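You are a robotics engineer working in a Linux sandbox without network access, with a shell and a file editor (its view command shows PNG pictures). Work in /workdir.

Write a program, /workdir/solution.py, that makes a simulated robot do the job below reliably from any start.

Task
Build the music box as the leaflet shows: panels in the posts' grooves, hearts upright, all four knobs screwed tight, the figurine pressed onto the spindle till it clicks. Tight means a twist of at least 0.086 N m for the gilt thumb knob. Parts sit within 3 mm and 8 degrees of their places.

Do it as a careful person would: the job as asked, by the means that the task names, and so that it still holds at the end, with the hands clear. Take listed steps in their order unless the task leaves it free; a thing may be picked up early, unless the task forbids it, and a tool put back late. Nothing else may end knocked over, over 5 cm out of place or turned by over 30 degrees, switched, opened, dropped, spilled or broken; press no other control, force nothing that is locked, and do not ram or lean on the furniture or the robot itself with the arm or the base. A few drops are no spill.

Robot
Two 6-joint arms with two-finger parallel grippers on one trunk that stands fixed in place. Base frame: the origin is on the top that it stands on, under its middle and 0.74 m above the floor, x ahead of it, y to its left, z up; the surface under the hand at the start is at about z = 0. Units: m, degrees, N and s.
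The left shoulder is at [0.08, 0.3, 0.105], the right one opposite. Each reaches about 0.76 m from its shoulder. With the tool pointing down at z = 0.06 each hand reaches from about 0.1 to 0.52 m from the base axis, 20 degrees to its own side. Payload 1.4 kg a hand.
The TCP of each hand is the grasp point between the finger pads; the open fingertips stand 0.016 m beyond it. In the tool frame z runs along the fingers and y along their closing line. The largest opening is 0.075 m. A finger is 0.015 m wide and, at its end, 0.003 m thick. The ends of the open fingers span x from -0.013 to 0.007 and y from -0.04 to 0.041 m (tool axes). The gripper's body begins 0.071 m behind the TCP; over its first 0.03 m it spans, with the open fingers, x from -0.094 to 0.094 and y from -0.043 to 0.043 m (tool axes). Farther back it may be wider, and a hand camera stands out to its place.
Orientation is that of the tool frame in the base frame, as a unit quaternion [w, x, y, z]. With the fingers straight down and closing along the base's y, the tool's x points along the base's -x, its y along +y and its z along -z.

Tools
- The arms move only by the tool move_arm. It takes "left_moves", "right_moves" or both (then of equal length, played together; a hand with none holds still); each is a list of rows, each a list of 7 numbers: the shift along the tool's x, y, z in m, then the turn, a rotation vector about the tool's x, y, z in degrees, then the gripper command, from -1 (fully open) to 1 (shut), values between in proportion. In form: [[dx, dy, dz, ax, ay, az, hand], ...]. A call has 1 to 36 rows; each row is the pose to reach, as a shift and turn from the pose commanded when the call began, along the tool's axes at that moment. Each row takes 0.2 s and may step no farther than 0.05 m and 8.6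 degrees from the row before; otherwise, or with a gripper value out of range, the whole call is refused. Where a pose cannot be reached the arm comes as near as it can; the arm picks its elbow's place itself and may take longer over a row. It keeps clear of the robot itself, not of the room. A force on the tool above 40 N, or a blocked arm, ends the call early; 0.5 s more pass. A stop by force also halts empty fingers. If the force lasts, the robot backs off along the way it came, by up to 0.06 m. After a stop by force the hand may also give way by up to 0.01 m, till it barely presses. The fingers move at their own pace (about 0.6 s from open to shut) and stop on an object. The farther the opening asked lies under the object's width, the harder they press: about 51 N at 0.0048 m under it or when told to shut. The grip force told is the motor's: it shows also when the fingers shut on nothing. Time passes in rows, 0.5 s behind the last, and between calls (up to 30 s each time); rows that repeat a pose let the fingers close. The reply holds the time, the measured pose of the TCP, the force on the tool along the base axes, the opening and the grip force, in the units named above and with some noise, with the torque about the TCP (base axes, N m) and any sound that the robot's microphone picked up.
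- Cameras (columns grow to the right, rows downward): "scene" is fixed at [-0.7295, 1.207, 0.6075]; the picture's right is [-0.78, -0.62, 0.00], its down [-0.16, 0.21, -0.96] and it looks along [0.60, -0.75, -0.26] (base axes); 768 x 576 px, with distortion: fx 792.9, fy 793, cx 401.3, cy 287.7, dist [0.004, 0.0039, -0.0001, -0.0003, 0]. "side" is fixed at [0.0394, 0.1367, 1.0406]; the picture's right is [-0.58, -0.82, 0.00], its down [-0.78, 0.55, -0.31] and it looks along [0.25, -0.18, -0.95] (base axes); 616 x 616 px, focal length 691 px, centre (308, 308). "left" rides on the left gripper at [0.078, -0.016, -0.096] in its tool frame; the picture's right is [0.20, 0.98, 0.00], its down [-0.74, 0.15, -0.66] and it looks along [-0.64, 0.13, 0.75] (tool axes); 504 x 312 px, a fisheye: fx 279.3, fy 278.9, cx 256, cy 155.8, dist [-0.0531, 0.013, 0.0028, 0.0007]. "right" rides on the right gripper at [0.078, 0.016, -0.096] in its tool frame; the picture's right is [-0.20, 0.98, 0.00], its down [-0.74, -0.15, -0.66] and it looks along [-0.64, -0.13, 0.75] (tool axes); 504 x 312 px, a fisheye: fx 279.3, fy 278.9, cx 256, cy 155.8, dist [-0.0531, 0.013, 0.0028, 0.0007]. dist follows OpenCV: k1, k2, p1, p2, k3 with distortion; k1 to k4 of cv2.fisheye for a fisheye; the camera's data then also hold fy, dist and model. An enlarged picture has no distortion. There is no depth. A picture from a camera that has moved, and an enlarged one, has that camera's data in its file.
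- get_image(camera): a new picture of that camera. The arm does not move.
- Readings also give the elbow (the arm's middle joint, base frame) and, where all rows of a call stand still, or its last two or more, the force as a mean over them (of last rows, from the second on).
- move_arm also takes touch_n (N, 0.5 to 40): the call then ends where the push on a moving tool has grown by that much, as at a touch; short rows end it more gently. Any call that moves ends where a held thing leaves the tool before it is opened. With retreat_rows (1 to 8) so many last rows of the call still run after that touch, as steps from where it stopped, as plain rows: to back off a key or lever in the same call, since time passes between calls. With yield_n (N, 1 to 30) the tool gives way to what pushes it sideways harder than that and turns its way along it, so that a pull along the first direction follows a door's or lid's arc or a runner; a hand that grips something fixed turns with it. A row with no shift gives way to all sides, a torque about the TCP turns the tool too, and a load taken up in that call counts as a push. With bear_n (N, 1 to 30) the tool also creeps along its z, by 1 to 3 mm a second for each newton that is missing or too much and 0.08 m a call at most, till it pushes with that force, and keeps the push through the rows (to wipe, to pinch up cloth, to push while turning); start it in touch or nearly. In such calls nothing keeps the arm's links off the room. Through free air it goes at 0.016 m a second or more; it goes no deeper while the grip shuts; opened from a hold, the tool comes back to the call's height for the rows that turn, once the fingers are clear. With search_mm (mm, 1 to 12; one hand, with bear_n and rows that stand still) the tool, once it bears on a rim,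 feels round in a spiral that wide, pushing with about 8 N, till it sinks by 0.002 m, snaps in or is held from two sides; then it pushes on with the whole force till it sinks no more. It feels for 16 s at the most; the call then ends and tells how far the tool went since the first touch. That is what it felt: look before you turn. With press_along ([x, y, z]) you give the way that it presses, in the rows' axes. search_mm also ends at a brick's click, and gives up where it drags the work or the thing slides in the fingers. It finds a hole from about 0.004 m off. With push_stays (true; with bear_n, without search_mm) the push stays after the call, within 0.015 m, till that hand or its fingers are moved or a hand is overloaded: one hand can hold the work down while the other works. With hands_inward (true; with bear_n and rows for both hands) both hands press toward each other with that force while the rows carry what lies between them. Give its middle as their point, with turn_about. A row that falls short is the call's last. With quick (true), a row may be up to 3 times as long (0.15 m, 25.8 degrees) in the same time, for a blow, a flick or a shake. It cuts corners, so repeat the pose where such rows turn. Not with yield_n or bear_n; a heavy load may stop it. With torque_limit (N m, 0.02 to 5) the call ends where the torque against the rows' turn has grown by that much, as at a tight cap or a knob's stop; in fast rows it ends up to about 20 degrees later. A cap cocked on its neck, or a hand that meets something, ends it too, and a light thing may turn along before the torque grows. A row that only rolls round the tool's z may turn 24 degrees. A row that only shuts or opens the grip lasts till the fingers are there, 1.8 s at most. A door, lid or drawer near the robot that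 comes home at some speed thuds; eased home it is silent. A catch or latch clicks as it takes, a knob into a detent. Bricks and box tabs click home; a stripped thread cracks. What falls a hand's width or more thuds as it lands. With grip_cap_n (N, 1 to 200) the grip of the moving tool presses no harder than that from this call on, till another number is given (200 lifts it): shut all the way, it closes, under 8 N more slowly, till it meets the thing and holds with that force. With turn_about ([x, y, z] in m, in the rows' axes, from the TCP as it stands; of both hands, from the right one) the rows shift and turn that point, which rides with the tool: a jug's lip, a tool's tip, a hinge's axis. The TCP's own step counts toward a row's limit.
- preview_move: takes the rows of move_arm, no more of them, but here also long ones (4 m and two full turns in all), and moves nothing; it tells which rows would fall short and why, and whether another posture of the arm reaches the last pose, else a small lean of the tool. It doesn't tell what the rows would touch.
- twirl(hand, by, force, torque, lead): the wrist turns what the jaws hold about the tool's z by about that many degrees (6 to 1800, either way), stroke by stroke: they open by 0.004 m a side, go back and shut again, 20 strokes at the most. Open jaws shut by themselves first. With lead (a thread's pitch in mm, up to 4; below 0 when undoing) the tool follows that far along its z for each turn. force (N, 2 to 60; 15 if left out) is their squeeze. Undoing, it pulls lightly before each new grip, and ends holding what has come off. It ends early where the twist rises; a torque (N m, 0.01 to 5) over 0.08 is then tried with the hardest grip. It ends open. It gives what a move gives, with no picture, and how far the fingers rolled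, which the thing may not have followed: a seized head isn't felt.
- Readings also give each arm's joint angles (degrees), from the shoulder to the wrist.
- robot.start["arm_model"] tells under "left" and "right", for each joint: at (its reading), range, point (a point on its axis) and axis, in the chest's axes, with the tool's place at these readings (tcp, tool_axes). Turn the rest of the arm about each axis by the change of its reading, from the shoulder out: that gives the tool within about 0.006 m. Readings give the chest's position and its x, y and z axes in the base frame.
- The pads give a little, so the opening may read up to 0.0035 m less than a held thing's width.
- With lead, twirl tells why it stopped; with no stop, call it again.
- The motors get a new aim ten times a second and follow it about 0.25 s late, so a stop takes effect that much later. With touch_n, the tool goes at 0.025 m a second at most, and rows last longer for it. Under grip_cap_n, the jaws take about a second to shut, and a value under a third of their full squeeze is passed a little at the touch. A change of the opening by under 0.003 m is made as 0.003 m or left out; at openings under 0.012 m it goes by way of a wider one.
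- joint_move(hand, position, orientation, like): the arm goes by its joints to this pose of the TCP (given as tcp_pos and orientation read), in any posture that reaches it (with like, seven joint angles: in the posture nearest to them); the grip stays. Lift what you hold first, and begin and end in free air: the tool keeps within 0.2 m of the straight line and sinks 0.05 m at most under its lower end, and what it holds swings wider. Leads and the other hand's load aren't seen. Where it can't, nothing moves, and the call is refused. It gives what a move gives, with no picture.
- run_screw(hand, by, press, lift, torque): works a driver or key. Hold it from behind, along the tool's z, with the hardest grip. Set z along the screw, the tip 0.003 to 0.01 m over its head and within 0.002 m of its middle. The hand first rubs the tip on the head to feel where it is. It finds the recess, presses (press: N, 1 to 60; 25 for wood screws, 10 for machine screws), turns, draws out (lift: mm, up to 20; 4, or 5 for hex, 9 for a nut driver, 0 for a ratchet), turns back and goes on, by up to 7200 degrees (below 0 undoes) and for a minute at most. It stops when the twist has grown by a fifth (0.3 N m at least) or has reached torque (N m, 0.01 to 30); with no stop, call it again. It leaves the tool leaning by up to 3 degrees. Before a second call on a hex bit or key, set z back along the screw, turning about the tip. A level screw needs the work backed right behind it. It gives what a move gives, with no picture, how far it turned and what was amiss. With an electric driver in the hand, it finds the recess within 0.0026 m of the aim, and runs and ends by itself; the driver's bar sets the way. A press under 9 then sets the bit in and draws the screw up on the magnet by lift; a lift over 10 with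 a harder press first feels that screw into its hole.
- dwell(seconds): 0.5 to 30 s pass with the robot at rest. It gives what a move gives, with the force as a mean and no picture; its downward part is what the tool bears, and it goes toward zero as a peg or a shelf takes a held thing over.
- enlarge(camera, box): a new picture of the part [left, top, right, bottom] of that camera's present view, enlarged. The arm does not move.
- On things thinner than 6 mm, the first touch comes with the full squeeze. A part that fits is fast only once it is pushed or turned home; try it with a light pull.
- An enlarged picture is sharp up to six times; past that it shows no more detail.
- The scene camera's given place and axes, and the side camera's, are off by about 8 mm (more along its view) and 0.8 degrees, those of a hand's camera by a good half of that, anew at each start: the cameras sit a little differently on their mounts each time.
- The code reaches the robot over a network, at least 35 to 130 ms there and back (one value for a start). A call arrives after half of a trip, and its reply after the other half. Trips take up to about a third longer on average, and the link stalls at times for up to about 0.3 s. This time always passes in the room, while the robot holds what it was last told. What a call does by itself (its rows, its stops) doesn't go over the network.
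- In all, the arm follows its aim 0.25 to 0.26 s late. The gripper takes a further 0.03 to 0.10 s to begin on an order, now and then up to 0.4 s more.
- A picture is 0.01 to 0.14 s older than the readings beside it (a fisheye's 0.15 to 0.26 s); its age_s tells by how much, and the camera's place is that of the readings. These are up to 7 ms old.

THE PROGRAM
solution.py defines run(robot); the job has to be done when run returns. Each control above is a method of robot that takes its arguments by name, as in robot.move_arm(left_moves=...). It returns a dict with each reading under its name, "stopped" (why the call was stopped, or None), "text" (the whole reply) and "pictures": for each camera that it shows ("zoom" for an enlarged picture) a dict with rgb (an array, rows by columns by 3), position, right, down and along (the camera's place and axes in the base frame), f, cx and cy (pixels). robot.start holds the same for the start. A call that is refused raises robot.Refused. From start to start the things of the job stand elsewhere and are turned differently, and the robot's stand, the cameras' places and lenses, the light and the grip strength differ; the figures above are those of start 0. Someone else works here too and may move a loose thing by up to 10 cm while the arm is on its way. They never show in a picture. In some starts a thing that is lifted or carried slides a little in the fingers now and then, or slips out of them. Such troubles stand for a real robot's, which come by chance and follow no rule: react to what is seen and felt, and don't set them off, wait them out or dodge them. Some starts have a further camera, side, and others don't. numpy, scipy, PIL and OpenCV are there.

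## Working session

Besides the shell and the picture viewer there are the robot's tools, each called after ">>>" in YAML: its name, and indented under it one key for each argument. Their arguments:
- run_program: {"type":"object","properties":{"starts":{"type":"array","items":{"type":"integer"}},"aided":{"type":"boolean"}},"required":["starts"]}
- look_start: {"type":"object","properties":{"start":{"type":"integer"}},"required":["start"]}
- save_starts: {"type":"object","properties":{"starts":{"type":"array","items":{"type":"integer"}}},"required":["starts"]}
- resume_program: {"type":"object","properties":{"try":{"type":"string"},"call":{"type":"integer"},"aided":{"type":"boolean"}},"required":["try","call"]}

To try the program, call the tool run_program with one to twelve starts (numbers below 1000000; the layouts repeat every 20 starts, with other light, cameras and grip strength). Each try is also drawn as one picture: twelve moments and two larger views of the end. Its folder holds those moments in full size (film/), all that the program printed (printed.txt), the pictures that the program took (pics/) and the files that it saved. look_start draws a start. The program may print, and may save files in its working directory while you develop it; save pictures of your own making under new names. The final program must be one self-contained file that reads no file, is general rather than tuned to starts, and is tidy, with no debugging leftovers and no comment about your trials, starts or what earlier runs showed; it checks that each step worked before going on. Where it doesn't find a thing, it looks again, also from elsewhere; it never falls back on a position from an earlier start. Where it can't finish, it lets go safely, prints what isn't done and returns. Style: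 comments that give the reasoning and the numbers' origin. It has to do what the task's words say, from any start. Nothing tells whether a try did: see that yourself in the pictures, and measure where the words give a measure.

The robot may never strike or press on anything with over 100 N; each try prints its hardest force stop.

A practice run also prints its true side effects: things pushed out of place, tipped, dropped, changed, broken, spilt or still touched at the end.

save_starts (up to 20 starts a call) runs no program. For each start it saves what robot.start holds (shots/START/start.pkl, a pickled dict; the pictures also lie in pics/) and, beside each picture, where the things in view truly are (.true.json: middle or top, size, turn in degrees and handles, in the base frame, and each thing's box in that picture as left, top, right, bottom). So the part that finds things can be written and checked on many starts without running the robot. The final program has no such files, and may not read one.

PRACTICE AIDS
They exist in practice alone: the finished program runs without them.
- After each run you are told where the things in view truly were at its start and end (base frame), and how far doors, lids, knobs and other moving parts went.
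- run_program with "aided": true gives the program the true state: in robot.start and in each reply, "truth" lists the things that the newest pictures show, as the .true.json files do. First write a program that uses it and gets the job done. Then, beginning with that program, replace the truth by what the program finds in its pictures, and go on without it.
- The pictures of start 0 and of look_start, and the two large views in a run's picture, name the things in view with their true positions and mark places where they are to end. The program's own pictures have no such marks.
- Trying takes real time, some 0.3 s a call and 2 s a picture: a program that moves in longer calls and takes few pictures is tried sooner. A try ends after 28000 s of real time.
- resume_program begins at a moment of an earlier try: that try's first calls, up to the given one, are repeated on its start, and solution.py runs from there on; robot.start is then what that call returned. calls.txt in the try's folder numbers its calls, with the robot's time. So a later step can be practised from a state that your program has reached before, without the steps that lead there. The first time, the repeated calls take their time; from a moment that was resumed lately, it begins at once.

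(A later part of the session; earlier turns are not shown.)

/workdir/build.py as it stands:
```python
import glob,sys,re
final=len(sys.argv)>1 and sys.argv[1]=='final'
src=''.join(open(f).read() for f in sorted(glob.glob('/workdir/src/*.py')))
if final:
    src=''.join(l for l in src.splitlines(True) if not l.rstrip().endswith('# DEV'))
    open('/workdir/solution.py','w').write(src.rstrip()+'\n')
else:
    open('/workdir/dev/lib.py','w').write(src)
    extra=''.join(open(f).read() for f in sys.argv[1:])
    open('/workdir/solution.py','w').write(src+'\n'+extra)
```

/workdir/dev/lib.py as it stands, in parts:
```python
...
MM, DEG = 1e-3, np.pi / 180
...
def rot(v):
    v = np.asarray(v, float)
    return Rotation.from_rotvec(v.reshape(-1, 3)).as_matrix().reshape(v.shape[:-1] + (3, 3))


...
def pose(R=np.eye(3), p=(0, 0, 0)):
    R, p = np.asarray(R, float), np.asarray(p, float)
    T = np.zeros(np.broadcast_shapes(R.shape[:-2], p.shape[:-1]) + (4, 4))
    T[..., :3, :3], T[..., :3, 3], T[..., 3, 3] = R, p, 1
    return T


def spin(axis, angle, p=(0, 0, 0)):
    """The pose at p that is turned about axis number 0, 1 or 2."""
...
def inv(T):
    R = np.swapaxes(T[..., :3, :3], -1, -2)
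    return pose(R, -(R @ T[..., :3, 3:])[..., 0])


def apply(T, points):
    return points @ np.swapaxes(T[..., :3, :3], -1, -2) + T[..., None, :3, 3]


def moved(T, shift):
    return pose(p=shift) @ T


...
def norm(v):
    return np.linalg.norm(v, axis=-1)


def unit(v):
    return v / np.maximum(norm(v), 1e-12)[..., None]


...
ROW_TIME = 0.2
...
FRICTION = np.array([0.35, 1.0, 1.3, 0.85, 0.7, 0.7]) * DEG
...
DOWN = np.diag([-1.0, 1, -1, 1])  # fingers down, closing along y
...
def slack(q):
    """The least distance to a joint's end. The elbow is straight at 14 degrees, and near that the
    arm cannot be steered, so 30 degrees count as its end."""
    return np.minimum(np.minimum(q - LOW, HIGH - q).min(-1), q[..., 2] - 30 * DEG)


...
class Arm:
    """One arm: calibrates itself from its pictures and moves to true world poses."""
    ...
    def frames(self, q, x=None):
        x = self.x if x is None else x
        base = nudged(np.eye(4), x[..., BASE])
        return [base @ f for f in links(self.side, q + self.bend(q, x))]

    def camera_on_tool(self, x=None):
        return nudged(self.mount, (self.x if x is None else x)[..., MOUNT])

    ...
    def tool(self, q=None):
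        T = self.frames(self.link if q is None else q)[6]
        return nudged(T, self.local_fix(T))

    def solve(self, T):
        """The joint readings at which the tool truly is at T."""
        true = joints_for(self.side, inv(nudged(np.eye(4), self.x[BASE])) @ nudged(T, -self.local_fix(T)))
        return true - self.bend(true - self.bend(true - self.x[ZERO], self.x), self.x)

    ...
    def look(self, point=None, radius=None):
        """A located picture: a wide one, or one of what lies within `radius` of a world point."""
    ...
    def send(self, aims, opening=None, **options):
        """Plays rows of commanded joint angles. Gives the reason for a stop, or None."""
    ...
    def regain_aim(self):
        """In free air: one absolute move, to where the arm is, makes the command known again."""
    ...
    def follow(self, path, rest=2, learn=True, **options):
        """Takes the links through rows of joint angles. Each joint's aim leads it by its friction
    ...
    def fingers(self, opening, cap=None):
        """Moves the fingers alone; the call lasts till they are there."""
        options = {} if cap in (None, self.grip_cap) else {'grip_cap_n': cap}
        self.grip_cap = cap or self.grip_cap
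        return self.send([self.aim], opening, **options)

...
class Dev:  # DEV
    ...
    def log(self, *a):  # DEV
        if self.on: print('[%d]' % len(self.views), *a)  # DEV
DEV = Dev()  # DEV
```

>>> run_program:
  starts: [0,20]

```text
start 0: the program ran to its end; ended at 153 s after 127 calls; force stops 0; side effects: none; picture: runs/005_start0/film.png
truly, at the start (base frame, m): musical movement middle [0.437, 0.118, 0.054], turned 177.0 degrees; grooved corner post middle [0.384, 0.07, 0.043], turned -78.0 degrees; grooved corner post middle [0.429, -0.099, 0.043], turned -157.0 degrees; grooved corner post middle [0.158, -0.073, 0.025], turned -150.0 degrees; grooved corner post middle [0.152, -0.03, 0.025], turned -102.0 degrees; long striped panel middle [0.42, 0.24, 0.041], turned -90.0 degrees; long striped panel middle [0.36, 0.24, 0.041], turned -90.0 degrees; short striped panel middle [0.3, 0.24, 0.041], turned -90.0 degrees; short striped panel middle [0.24, 0.24, 0.041], turned -90.0 degrees; music box deck middle [0.385, -0.295, 0.027], turned -90.0 degrees; gilt thumb knob middle [0.27, -0.22, 0.028], turned -90.0 degrees; gilt thumb knob middle [0.27, -0.275, 0.028], turned -90.0 degrees; gilt thumb knob middle [0.27, -0.33, 0.028], turned -90.0 degrees; gilt thumb knob middle [0.27, -0.385, 0.028], turned -90.0 degrees; turntable figurine middle [0.476, -0.295, 0.034], turned 154.0 degrees; pink baby t-shirt middle [0.268, 0.476, 0.034], its own corners (two of the hem, then the upper outer ends) [[0.22, 0.437, 0.002], [0.251, 0.454, 0.002], [0.348, 0.425, 0.006], [0.231, 0.566, 0.001]], the middle of its top edge [0.348, 0.519, 0.008], 23% lying open
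truly, at the end (base frame, m): musical movement middle [0.437, 0.118, 0.054], turned 177.0 degrees; grooved corner post middle [0.384, 0.07, 0.043], turned -78.0 degrees; grooved corner post middle [0.429, -0.099, 0.043], turned -157.0 degrees; grooved corner post middle [0.158, -0.073, 0.025], turned -150.0 degrees; grooved corner post middle [0.152, -0.03, 0.025], turned -102.0 degrees; long striped panel middle [0.42, 0.24, 0.041], turned -90.0 degrees; long striped panel middle [0.36, 0.24, 0.041], turned -90.0 degrees; short striped panel middle [0.3, 0.24, 0.041], turned -90.0 degrees; short striped panel middle [0.24, 0.24, 0.041], turned -90.0 degrees; music box deck middle [0.385, -0.295, 0.027], turned -90.0 degrees; gilt thumb knob middle [0.27, -0.22, 0.028], turned -90.0 degrees; gilt thumb knob middle [0.27, -0.275, 0.028], turned -90.0 degrees; gilt thumb knob middle [0.27, -0.33, 0.028], turned -90.0 degrees; gilt thumb knob middle [0.27, -0.385, 0.028], turned -90.0 degrees; turntable figurine middle [0.476, -0.295, 0.034], turned 154.0 degrees; music box plinth middle [0.345, -0.07, 0.055], turned -90.0 degrees
3 -0.87] [ 0.12 -0.12  0.04]
right True f 288.5 surprise [0.32 0.09 0.63] [-0.08  0.11  0.03] doubt 0.6 miss [ 0.35  0.44 -2.12] [ 0.23  0.19 -0.12]
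right True f 288.5 surprise [ 0.43  0.13 -0.23] [-0.06 -0.23  0.03] doubt 0.6 miss [-1.78  0.56 -0.41] [-0.26  0.25  0.04]
[-276.74 -229.73   -2.01] [ 0.01 -0.77 -0.32  0.    0.52  0.31  1.36 -1.92 -2.95  0.    0.51  0.32  4.11  0.63  0.   -0.31  0.09 -0.03 -0.13 -0.04  0.06] [-2.92  1.72  2.21] [-0.26 -0.56 -0.27]
['1.16/0.13', '0.76/0.16', '1.00/0.37', '0.12/0.25'] f 618.2 True true miss [ 0.16  0.07 -0.36] [-0.08 -0.13  0.15]
    down 4 [ 0.01 -0.26  0.1 ] [ 0.1  -0.04  0.01] [0.16 0.74 0.7  0.55 0.36 0.14] [-0.48 -0.84 -0.94 -0.65 -0.57 -0.52]
['1.73/0.18', '1.57/0.41', '0.67/0.26', '0.39/0.18', '0.33/0.19', '0.25/0.19'] f 615.6 True true miss [ 0.82 -0.49  0.57] [ 0.09 -0.1  -0.39]
    down 4 [-0.19  0.19 -1.19] [-0.23  0.12 -1.41] [0.29 1.13 0.92 0.78 0.61 0.58] [-0.55 -1.34 -1.32 -0.84 -0.57 -0.43]
['1.44/0.16', '1.56/0.28', '0.95/0.19', '1.13/0.43', '0.77/0.15', '1.48/0.27'] f 613.8 True true miss [-1.69 -1.1  -1.64] [-0.2   0.53  0.08]
    down 4 [-0.56 -0.81 -2.14] [-0.43 -0.84 -2.1 ] [0.12 0.89 0.74 0.85 0.61 0.17] [-0.37 -1.07 -1.11 -0.65 -0.73 -0.48]
['0.73/0.46', '0.64/0.16', '0.51/0.16', '0.39/0.15', '0.21/0.15'] f 615.6 True true miss [ 0.34  0.16 -0.14] [ 0.01 -0.03 -0.1 ]
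    down 4 [-0.5  -0.1   0.37] [-0.65 -0.2   0.31] [0.12 0.92 0.61 0.5  0.61 0.66] [-0.4  -1.14 -1.22 -0.49 -0.73 -0.14]
['0.76/0.15', '0.58/0.19', '1.11/0.09', '0.81/0.09', '2.19/0.46', '1.87/0.41'] f 613.1 True true miss [0.78 0.35 0.88] [ 0.16 -0.29 -0.04]
    down 4 [-0.35 -0.24 -0.33] [-0.91 -0.47 -0.36] [0.33 0.85 0.49 0.76 0.68 0.72] [-0.23 -1.18 -1.26 -0.51 -0.73 -0.27]
['1.25/0.41', '0.83/0.36', '0.62/0.16', '0.55/0.17', '0.14/0.08'] f 615.6 True true miss [ 0.32 -0.07 -0.33] [-0.    0.    0.04]
    down 4 [0.36 1.11 0.57] [0.42 0.94 0.39] [0.26 0.64 0.58 0.41 0.66 0.18] [-0.24 -1.02 -1.2  -0.53 -0.73 -0.3 ]
['0.31/0.14', '0.84/0.19', '0.72/0.24', '0.53/0.24', '0.54/0.24', '1.18/0.34'] f 612.7 True true miss [0.55 0.66 0.98] [ 0.04 -0.3   0.07]
    down 4 [-0.53 -0.37 -0.34] [-0.54 -0.2  -0.47] [0.43 0.78 0.84 0.66 0.65 0.47] [-0.29 -1.15 -1.22 -0.69 -0.58 -0.23]
['1.25/0.25', '0.60/0.07', '1.74/0.36', '1.23/0.26', '1.15/0.09', '0.92/0.03'] f 614.6 True true miss [-0.24 -0.15 -0.89] [-0.13  0.25 -0.07]
    down 4 [0.66 0.19 1.3 ] [0.24 0.07 0.52] [0.16 1.07 0.44 0.51 0.65 0.28] [-0.37 -0.94 -1.15 -0.43 -0.67 -0.59]

start 20: the program ran to its end; ended at 150 s after 127 calls; force stops 0; side effects: none; picture: runs/005_start20/film.png
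truly, at the start (base frame, m): musical movement middle [0.437, 0.118, 0.054], turned 177.0 degrees; grooved corner post middle [0.384, 0.07, 0.043], turned -78.0 degrees; grooved corner post middle [0.429, -0.099, 0.043], turned -157.0 degrees; grooved corner post middle [0.158, -0.073, 0.025], turned -150.0 degrees; grooved corner post middle [0.152, -0.03, 0.025], turned -102.0 degrees; long striped panel middle [0.42, 0.24, 0.041], turned -90.0 degrees; long striped panel middle [0.36, 0.24, 0.041], turned -90.0 degrees; short striped panel middle [0.3, 0.24, 0.041], turned -90.0 degrees; short striped panel middle [0.24, 0.24, 0.041], turned -90.0 degrees; music box deck middle [0.385, -0.295, 0.027], turned -90.0 degrees; gilt thumb knob middle [0.27, -0.22, 0.028], turned -90.0 degrees; gilt thumb knob middle [0.27, -0.275, 0.028], turned -90.0 degrees; gilt thumb knob middle [0.27, -0.33, 0.028], turned -90.0 degrees; gilt thumb knob middle [0.27, -0.385, 0.028], turned -90.0 degrees; turntable figurine middle [0.476, -0.295, 0.034], turned 154.0 degrees; pink baby t-shirt middle [0.268, 0.476, 0.034], its own corners (two of the hem, then the upper outer ends) [[0.22, 0.437, 0.002], [0.251, 0.454, 0.002], [0.348, 0.425, 0.006], [0.231, 0.566, 0.001]], the middle of its top edge [0.348, 0.519, 0.008], 23% lying open
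truly, at the end (base frame, m): musical movement middle [0.437, 0.118, 0.054], turned 177.0 degrees; grooved corner post middle [0.384, 0.07, 0.043], turned -78.0 degrees; grooved corner post middle [0.429, -0.099, 0.043], turned -157.0 degrees; grooved corner post middle [0.158, -0.073, 0.025], turned -150.0 degrees; grooved corner post middle [0.152, -0.03, 0.025], turned -102.0 degrees; long striped panel middle [0.42, 0.24, 0.041], turned -90.0 degrees; long striped panel middle [0.36, 0.24, 0.041], turned -90.0 degrees; short striped panel middle [0.3, 0.24, 0.041], turned -90.0 degrees; short striped panel middle [0.24, 0.24, 0.041], turned -90.0 degrees; music box deck middle [0.385, -0.295, 0.027], turned -90.0 degrees; gilt thumb knob middle [0.27, -0.22, 0.028], turned -90.0 degrees; gilt thumb knob middle [0.27, -0.275, 0.028], turned -90.0 degrees; gilt thumb knob middle [0.27, -0.33, 0.028], turned -90.0 degrees; gilt thumb knob middle [0.27, -0.385, 0.028], turned -90.0 degrees; turntable figurine middle [0.476, -0.295, 0.034], turned 154.0 degrees; music box plinth middle [0.345, -0.07, 0.055], turned -90.0 degrees
 0.62 -0.61] [ 0.15 -0.1  -0.12]
right True f 288.5 surprise [-0.76  0.12  0.18] [-0.12  0.02  0.12] doubt 0.7 miss [0.9  0.17 2.15] [ 0.1  -0.22  0.08]
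right True f 288.5 surprise [ 0.34  0.03 -0.22] [-0.05 -0.16  0.01] doubt 0.6 miss [ 0.7  -0.32  0.45] [-0.07  0.02  0.03]
[-276.81 -229.59   -2.34] [ 0.   -0.72 -0.4   0.    0.51 -0.37  2.   -1.9  -3.32  0.    0.42  0.32  3.6  -0.01  0.   -0.24  0.17  0.11 -0.16  0.    0.07] [-2.53 -3.32 -4.28] [-0.17  0.16 -0.05]
['1.21/0.18', '3.46/0.45', '0.56/0.25', '0.38/0.33', '0.64/0.18', '0.28/0.31'] f 637.0 True true miss [ 0.55 -0.38  0.25] [-0.07 -0.23  0.14]
    down 4 [-1.38 -0.23  0.53] [-1.38 -0.38  0.34] [0.21 0.64 0.71 0.71 0.57 0.24] [-0.51 -0.87 -0.74 -0.43 -0.54 -0.56]
['2.18/0.65', '0.72/0.19', '0.46/0.06', '0.63/0.21', '3.00/0.48', '2.21/0.37'] f 634.3 True true miss [2.22 0.91 1.81] [ 0.27 -0.41  0.07]
    down 4 [-0.65 -0.54 -0.44] [-0.97 -1.29 -1.05] [0.38 0.9  0.4  0.72 0.52 0.64] [-0.21 -0.8  -1.78 -0.39 -0.54 -0.33]
['2.26/0.48', '1.87/0.13', '2.07/0.42', '2.20/0.47', '1.97/0.20', '1.50/0.14'] f 628.6 True true miss [-0.97 -0.3  -0.94] [ 0.06  0.09 -0.09]
    down 4 [ 0.16 -0.19  0.07] [0.   0.29 0.55] [0.46 0.82 0.6  0.51 0.52 0.28] [-0.27 -1.11 -1.54 -0.54 -0.76 -0.34]
['0.50/0.35', '0.66/0.32', '0.30/0.35', '1.19/0.32', '1.03/0.35', '0.66/0.33'] f 632.8 True true miss [ 0.35  0.01 -0.31] [ 0.06  0.11 -0.26]
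    down 4 [-0.97 -0.24 -0.65] [-1.06 -0.49 -1.14] [0.41 0.72 0.68 0.72 0.41 0.66] [-0.44 -1.05 -1.26 -0.46 -0.67 -0.15]
['1.96/0.30', '1.49/0.32', '1.77/0.36', '0.96/0.20', '0.92/0.20', '0.77/0.16'] f 632.8 True true miss [ 0.03 -0.51  0.07] [-0.03 -0.   -0.05]
    down 4 [-0.8  -0.63 -0.78] [-0.7  -0.8  -0.79] [0.37 0.67 0.7  0.47 0.52 0.32] [-0.49 -1.09 -1.53 -0.51 -0.67 -0.51]
['0.70/0.24', '0.30/0.30', '0.23/0.32'] f 632.8 True true miss [ 0.01  0.44 -0.4 ] [-0.16  0.16 -0.12]
    down 4 [-0.23  0.23 -1.03] [-0.82 -0.26 -1.56] [0.65 0.65 0.84 0.7  0.65 0.76] [-0.49 -0.7  -1.55 -0.68 -0.67 -0.33]
['2.33/0.30', '1.15/0.41', '1.24/0.30', '1.26/0.54', '0.96/0.30', '0.87/0.45'] f 632.8 True true miss [ 0.5  -0.19  0.1 ] [-0.18  0.13  0.06]
    down 4 [-0.32  0.16 -0.18] [ 0.07 -0.33 -0.33] [0.21 0.87 0.59 0.72 0.61 0.44] [-0.27 -0.8  -1.02 -0.38 -0.62 -0.53]
['1.86/0.42', '2.00/0.50', '1.10/0.32', '0.07/0.14'] f 632.8 True true miss [0.18 0.04 0.35] [ 0.08 -0.18  0.09]
    down 4 [-0.18 -0.09  0.03] [-0.29 -0.13  0.24] [0.22 0.65 0.46 0.24 0.54 0.17] [-0.6  -1.   -1.01 -0.53 -0.57 -0.61]
```

```bash
cd /workdir; cat runs/005_start0/printed.txt
```

```text
left True [-307.29  369.9    -2.29] 0.7131135528882556
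right True [-278.6  -245.31   -0.14] 0.6419156028914001
left True f 288.5 surprise [ 3.7  -2.02  1.48] [-0.22 -0.06  0.04] doubt 0.8 miss [2.59 2.   1.28] [ 0.05 -0.76 -0.68]
left True f 288.5 surprise [ 0.82  2.26 -0.35] [-0.1  -0.25  0.06] doubt 0.7 miss [-1.24  0.47  0.01] [-0.05  0.24  0.66]
left True f 288.5 surprise [-0.55 -0.16 -0.61] [-0.    0.04 -0.01] doubt 0.6 miss [-0.9   0.07  1.04] [-0.02 -0.21 -0.04]
left True f 288.5 surprise [ 0.09 -0.97 -0.53] [ 0.35 -0.22  0.11] doubt 0.6 miss [-0.92  0.29 -0.45] [ 0.1   0.29 -0.07]
left True f 288.5 surprise [-1.1   0.1  -0.06] [ 0.09  0.07 -0.02] doubt 0.7 miss [ 0.55 -1.76 -1.17] [-0.35  0.43 -0.56]
left True f 288.5 surprise [ 0.13  0.18 -0.51] [ 0.04 -0.3  -0.01] doubt 0.6 miss [ 0.2  -0.69 -1.26] [ 0.18  0.09 -0.33]
[-302.94  374.59   -3.23] [-0.06 -0.76  0.02  0.    0.55 -1.45 -3.25 -1.21  0.49  0.   -0.24  0.98  2.17 -0.45  0.   -0.25 -0.05 -0.36 -0.1   0.03  0.08] [ 4.35 -0.22 -1.34] [-0.34 -0.16 -0.05]
right True f 288.5 surprise [-3.6  3.7 -0.5] [-0.25  0.18  0.04] doubt 0.7 miss [ 1.04 -0.69  1.  ] [ 0.14 -0.3   0.42]
right True f 288.5 surprise [-1.55  4.8  -0.62] [-0.68  0.15  0.05] doubt 0.6 miss [-0.48 -0.26  0.88] [-0.17  0.16 -0.54]
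right True f 288.5 surprise [-0.38 -0.95  0.32] [-0.02  0.16 -0.01] doubt 0.6 miss [-0.62  0.22  1.06] [ 0.4  -0.36  0.24]
right True f 288.5 surprise [ 1.01 -0.8  -0.6 ] [-0.17 -0.22 -0.1 ] doubt 0.6 miss [ 1.84  1.93 -0.87] [ 0.12 -0.12  0.04]
right True f 288.5 surprise [0.32 0.09 0.63] [-0.08  0.11  0.03] doubt 0.6 miss [ 0.35  0.44 -2.12] [ 0.23  0.19 -0.12]
right True f 288.5 surprise [ 0.43  0.13 -0.23] [-0.06 -0.23  0.03] doubt 0.6 miss [-1.78  0.56 -0.41] [-0.26  0.25  0.04]
[-276.74 -229.73   -2.01] [ 0.01 -0.77 -0.32  0.    0.52  0.31  1.36 -1.92 -2.95  0.    0.51  0.32  4.11  0.63  0.   -0.31  0.09 -0.03 -0.13 -0.04  0.06] [-2.92  1.72  2.21] [-0.26 -0.56 -0.27]
['1.16/0.13', '0.76/0.16', '1.00/0.37', '0.12/0.25'] f 618.2 True true miss [ 0.16  0.07 -0.36] [-0.08 -0.13  0.15]
    down 4 [ 0.01 -0.26  0.1 ] [ 0.1  -0.04  0.01] [0.16 0.74 0.7  0.55 0.36 0.14] [-0.48 -0.84 -0.94 -0.65 -0.57 -0.52]
['1.73/0.18', '1.57/0.41', '0.67/0.26', '0.39/0.18', '0.33/0.19', '0.25/0.19'] f 615.6 True true miss [ 0.82 -0.49  0.57] [ 0.09 -0.1  -0.39]
    down 4 [-0.19  0.19 -1.19] [-0.23  0.12 -1.41] [0.29 1.13 0.92 0.78 0.61 0.58] [-0.55 -1.34 -1.32 -0.84 -0.57 -0.43]
['1.44/0.16', '1.56/0.28', '0.95/0.19', '1.13/0.43', '0.77/0.15', '1.48/0.27'] f 613.8 True true miss [-1.69 -1.1  -1.64] [-0.2   0.53  0.08]
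    down 4 [-0.56 -0.81 -2.14] [-0.43 -0.84 -2.1 ] [0.12 0.89 0.74 0.85 0.61 0.17] [-0.37 -1.07 -1.11 -0.65 -0.73 -0.48]
['0.73/0.46', '0.64/0.16', '0.51/0.16', '0.39/0.15', '0.21/0.15'] f 615.6 True true miss [ 0.34  0.16 -0.14] [ 0.01 -0.03 -0.1 ]
    down 4 [-0.5  -0.1   0.37] [-0.65 -0.2   0.31] [0.12 0.92 0.61 0.5  0.61 0.66] [-0.4  -1.14 -1.22 -0.49 -0.73 -0.14]
['0.76/0.15', '0.58/0.19', '1.11/0.09', '0.81/0.09', '2.19/0.46', '1.87/0.41'] f 613.1 True true miss [0.78 0.35 0.88] [ 0.16 -0.29 -0.04]
    down 4 [-0.35 -0.24 -0.33] [-0.91 -0.47 -0.36] [0.33 0.85 0.49 0.76 0.68 0.72] [-0.23 -1.18 -1.26 -0.51 -0.73 -0.27]
['1.25/0.41', '0.83/0.36', '0.62/0.16', '0.55/0.17', '0.14/0.08'] f 615.6 True true miss [ 0.32 -0.07 -0.33] [-0.    0.    0.04]
    down 4 [0.36 1.11 0.57] [0.42 0.94 0.39] [0.26 0.64 0.58 0.41 0.66 0.18] [-0.24 -1.02 -1.2  -0.53 -0.73 -0.3 ]
['0.31/0.14', '0.84/0.19', '0.72/0.24', '0.53/0.24', '0.54/0.24', '1.18/0.34'] f 612.7 True true miss [0.55 0.66 0.98] [ 0.04 -0.3   0.07]
    down 4 [-0.53 -0.37 -0.34] [-0.54 -0.2  -0.47] [0.43 0.78 0.84 0.66 0.65 0.47] [-0.29 -1.15 -1.22 -0.69 -0.58 -0.23]
['1.25/0.25', '0.60/0.07', '1.74/0.36', '1.23/0.26', '1.15/0.09', '0.92/0.03'] f 614.6 True true miss [-0.24 -0.15 -0.89] [-0.13  0.25 -0.07]
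    down 4 [0.66 0.19 1.3 ] [0.24 0.07 0.52] [0.16 1.07 0.44 0.51 0.65 0.28] [-0.37 -0.94 -1.15 -0.43 -0.67 -0.59]
```

```bash
cd /workdir
cat > dev/x2.py <<'EOF'
def go(arm,T,speed=25*DEG):
    q=arm.solve(T); assert slack(q)>1*DEG,(q/DEG)
    n=int(np.ceil(max(abs(q-arm.link).max()/(speed*ROW_TIME),1)))
    s=arm.follow(np.linspace(arm.link,q,n+1)[1:],rest=4)
    if s: print('STOP',s)
def at(p,yaw=0,tilt=0,toward=0):
    return pose(p=p)@spin(2,toward*DEG)@spin(1,-tilt*DEG)@spin(2,(yaw-toward)*DEG)@DOWN
rng=np.random.default_rng(0)
def viewpose(a,point,az,el,dist,zmin=0.108):
    n=30000
    d=np.array([np.cos(el*DEG)*np.cos(az*DEG),np.cos(el*DEG)*np.sin(az*DEG),np.sin(el*DEG)])
    eye=point+d*dist+rng.normal(size=(n,3))*0.025
    z=unit(point-eye);x=unit(np.cross(z,rng.normal(size=(n,3))));R=np.stack([x,np.cross(z,x),z],-1)
    R=R@rot(np.c_[-rng.uniform(12,28,n)*DEG,rng.uniform(-20,20,n)*DEG,np.zeros(n)])
    T=pose(R,eye)@inv(a.camera_on_tool());q=a.solve(T)
    ok=(slack(q)>3*DEG)
    pts=np.array([[0,.04,.016],[0,-.04,.016],[.09,0,-.09],[-.09,.045,-.07],[-.09,-.045,-.07]])
    def free(T):
        P=apply(T,pts);return (P[...,2].min(-1)>zmin)&((P[...,0]-0.4*P[...,2]).max(-1)<0.10)&(P[...,0].min(-1)>-0.25)
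    ok&=free(T)
    cost=norm(eye-point-d*dist)+0.02*abs(q-a.link).max(1)+1e3*~ok
    for i in np.argsort(cost)[:200]:
        if ok[i] and free(a.frames(np.linspace(a.link,q[i],12))[6]).all(): return T[i]
def run(robot):
    DEV.on=True
    arms={n:Arm(robot,n) for n in ('left','right')};L,R=arms['left'],arms['right']
    for a in (L,R):
        a.regain_aim(); v=a.look()
    cen=np.array([0.345,-0.07,0])
    for a in (L,R):
        s=a.side
        for p,yaw,tilt in (((0.30,-0.33*s,0.14),-60*s,0),((0.25,-0.25*s,0.15),40*s,10),((0.33,-0.2*s,0.15),100*s,15),((0.25,-0.15*s,0.15),-20*s,-0),((0.3,-0.3*s,0.17),0,25),((0.3,-0.35*s,0.14),-20*s,5)):
            T=at(np.array(p)-cen,yaw,tilt,np.degrees(np.arctan2(p[1]+0.3*s,p[0]-0.06)))
            go(a,T); v=a.look()
    tags={}
    home={a:a.tool() for a in (L,R)}
    for a,items in ((R,[('plinth',(0,0,0.045),0.085),('corner',(-0.036,-0.048,0.055),0.04),('post',(0.084,-0.029,0.045),0.035),('deck',(0.04,-0.225,0.025),0.085),('fig',(0.131,-0.225,0.034),0.042),('knob',(-0.075,-0.15,0.028),0.02)]),
                    (L,[('mov',(0.092,0.188,0.045),0.048),('post2',(0.039,0.14,0.045),0.035),('panel',(0.015,0.31,0.04),0.065),('short',(-0.105,0.31,0.04),0.06)])):
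        for name,p,r in items:
            for az,el in ((180,85),(180,35),(-90*a.side,35),(90*a.side,50),(180+45*a.side,45)):
                T=viewpose(a,np.array(p),az,el,0.17)
                if T is None: continue
                go(a,T);a.look();v=a.look(np.array(p),r);tags.setdefault(name,[]).append(v.n)
        go(a,moved(a.tool(),[0,0,0])); go(a,home[a])
    # one gripper seen by the other camera
    for yaw,w in ((0,75),(-90,75),(-45,75),(0,20),(-90,20),(-135,20)):
        T=at((-0.07,0.15,0.125),yaw,0,-40);go(L,T);L.fingers(w*MM);lv=L.look()
        p=T[:3,3]+[0,0,0.04]
        for tl in (45,):
            go(R,at((-0.07,-0.03,0.13),90,tl,90));R.look(p+[0,0,.03],0.16);v=R.look(p,0.075);tags.setdefault('grip',[]).append((lv.n,v.n))
    go(R,home[R]);go(L,home[L]);L.fingers(0.075)
    pickle.dump(tags,open('tags.pkl','wb'))
    # joint responses
    go(R,at(np.array([0.3,-0.15,0.135])-cen,30,5,30));log=[]
    R.send([R.aim]*3)
    def step(d,n=2):
        a0,q0=R.aim.copy(),R.motor.copy();R.send([R.aim+d]*n);log.append((a0,q0,R.aim.copy(),R.motor.copy(),R.reply['t'],R.force.copy()))
    for sgn,n in ((1,24),(-1,30)):
        for k in range(n): step(sgn*FRICTION*0.11)
    for k in range(70):
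        e=rng.choice([-1,1],6)*rng.uniform(0.5,1.5,6)*FRICTION
        step(R.motor+e-R.aim)
    pickle.dump(log,open('steps.pkl','wb'))
EOF
python3 build.py dev/x2.py
```

```text
(no output)
```

>>> run_program:
  starts: [0]

```text
start 0: the program ran to its end; ended at 345 s after 249 calls; force stops 0; side effects: none; picture: runs/006_start0/film.png
truly, at the start (base frame, m): musical movement middle [0.437, 0.118, 0.054], turned 177.0 degrees; grooved corner post middle [0.384, 0.07, 0.043], turned -78.0 degrees; grooved corner post middle [0.429, -0.099, 0.043], turned -157.0 degrees; grooved corner post middle [0.158, -0.073, 0.025], turned -150.0 degrees; grooved corner post middle [0.152, -0.03, 0.025], turned -102.0 degrees; long striped panel middle [0.42, 0.24, 0.041], turned -90.0 degrees; long striped panel middle [0.36, 0.24, 0.041], turned -90.0 degrees; short striped panel middle [0.3, 0.24, 0.041], turned -90.0 degrees; short striped panel middle [0.24, 0.24, 0.041], turned -90.0 degrees; music box deck middle [0.385, -0.295, 0.027], turned -90.0 degrees; gilt thumb knob middle [0.27, -0.22, 0.028], turned -90.0 degrees; gilt thumb knob middle [0.27, -0.275, 0.028], turned -90.0 degrees; gilt thumb knob middle [0.27, -0.33, 0.028], turned -90.0 degrees; gilt thumb knob middle [0.27, -0.385, 0.028], turned -90.0 degrees; turntable figurine middle [0.476, -0.295, 0.034], turned 154.0 degrees; pink baby t-shirt middle [0.268, 0.476, 0.034], its own corners (two of the hem, then the upper outer ends) [[0.22, 0.437, 0.002], [0.251, 0.454, 0.002], [0.348, 0.425, 0.006], [0.231, 0.566, 0.001]], the middle of its top edge [0.348, 0.519, 0.008], 23% lying open
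truly, at the end (base frame, m): musical movement middle [0.437, 0.118, 0.054], turned 177.0 degrees; grooved corner post middle [0.384, 0.07, 0.043], turned -78.0 degrees; grooved corner post middle [0.429, -0.099, 0.043], turned -157.0 degrees; grooved corner post middle [0.158, -0.073, 0.025], turned -150.0 degrees; grooved corner post middle [0.152, -0.03, 0.025], turned -102.0 degrees; long striped panel middle [0.42, 0.24, 0.041], turned -90.0 degrees; long striped panel middle [0.36, 0.24, 0.041], turned -90.0 degrees; short striped panel middle [0.3, 0.24, 0.041], turned -90.0 degrees; short striped panel middle [0.24, 0.24, 0.041], turned -90.0 degrees; music box deck middle [0.385, -0.295, 0.027], turned -90.0 degrees; gilt thumb knob middle [0.27, -0.22, 0.028], turned -90.0 degrees; gilt thumb knob middle [0.27, -0.275, 0.028], turned -90.0 degrees; gilt thumb knob middle [0.27, -0.33, 0.028], turned -90.0 degrees; gilt thumb knob middle [0.27, -0.385, 0.028], turned -90.0 degrees; turntable figurine middle [0.476, -0.295, 0.034], turned 154.0 degrees; music box plinth middle [0.345, -0.07, 0.055], turned -90.0 degrees
```

```bash
cd /workdir && ls && wc -l src/* dev/* && ls runs runs/006_start0 | head -80
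```

```text
build.py
dev
kin0.py
lay.py
mont.py
pics
runs
shots
solution.py
src
start0
v
     84 src/a_base.py
    214 src/b_view.py
    304 src/c_arm.py
     13 src/z_dev.py
      0 dev/__pycache__
     51 dev/g.py
     54 dev/k.py
    615 dev/lib.py
    229 dev/prof.pkl
    314 dev/prof2.pkl
     10 dev/t1.py
     12 dev/t10.py
     15 dev/t11.py
     32 dev/t2.py
     31 dev/t3.py
     32 dev/t4.py
     32 dev/t5.py
     19 dev/t6.py
     12 dev/t7.py
     29 dev/t8.py
      4 dev/t9.py
     32 dev/true.pkl
     37 dev/x1.py
     63 dev/x2.py
   2238 totalwc: dev/__pycache__: Is a directory
```

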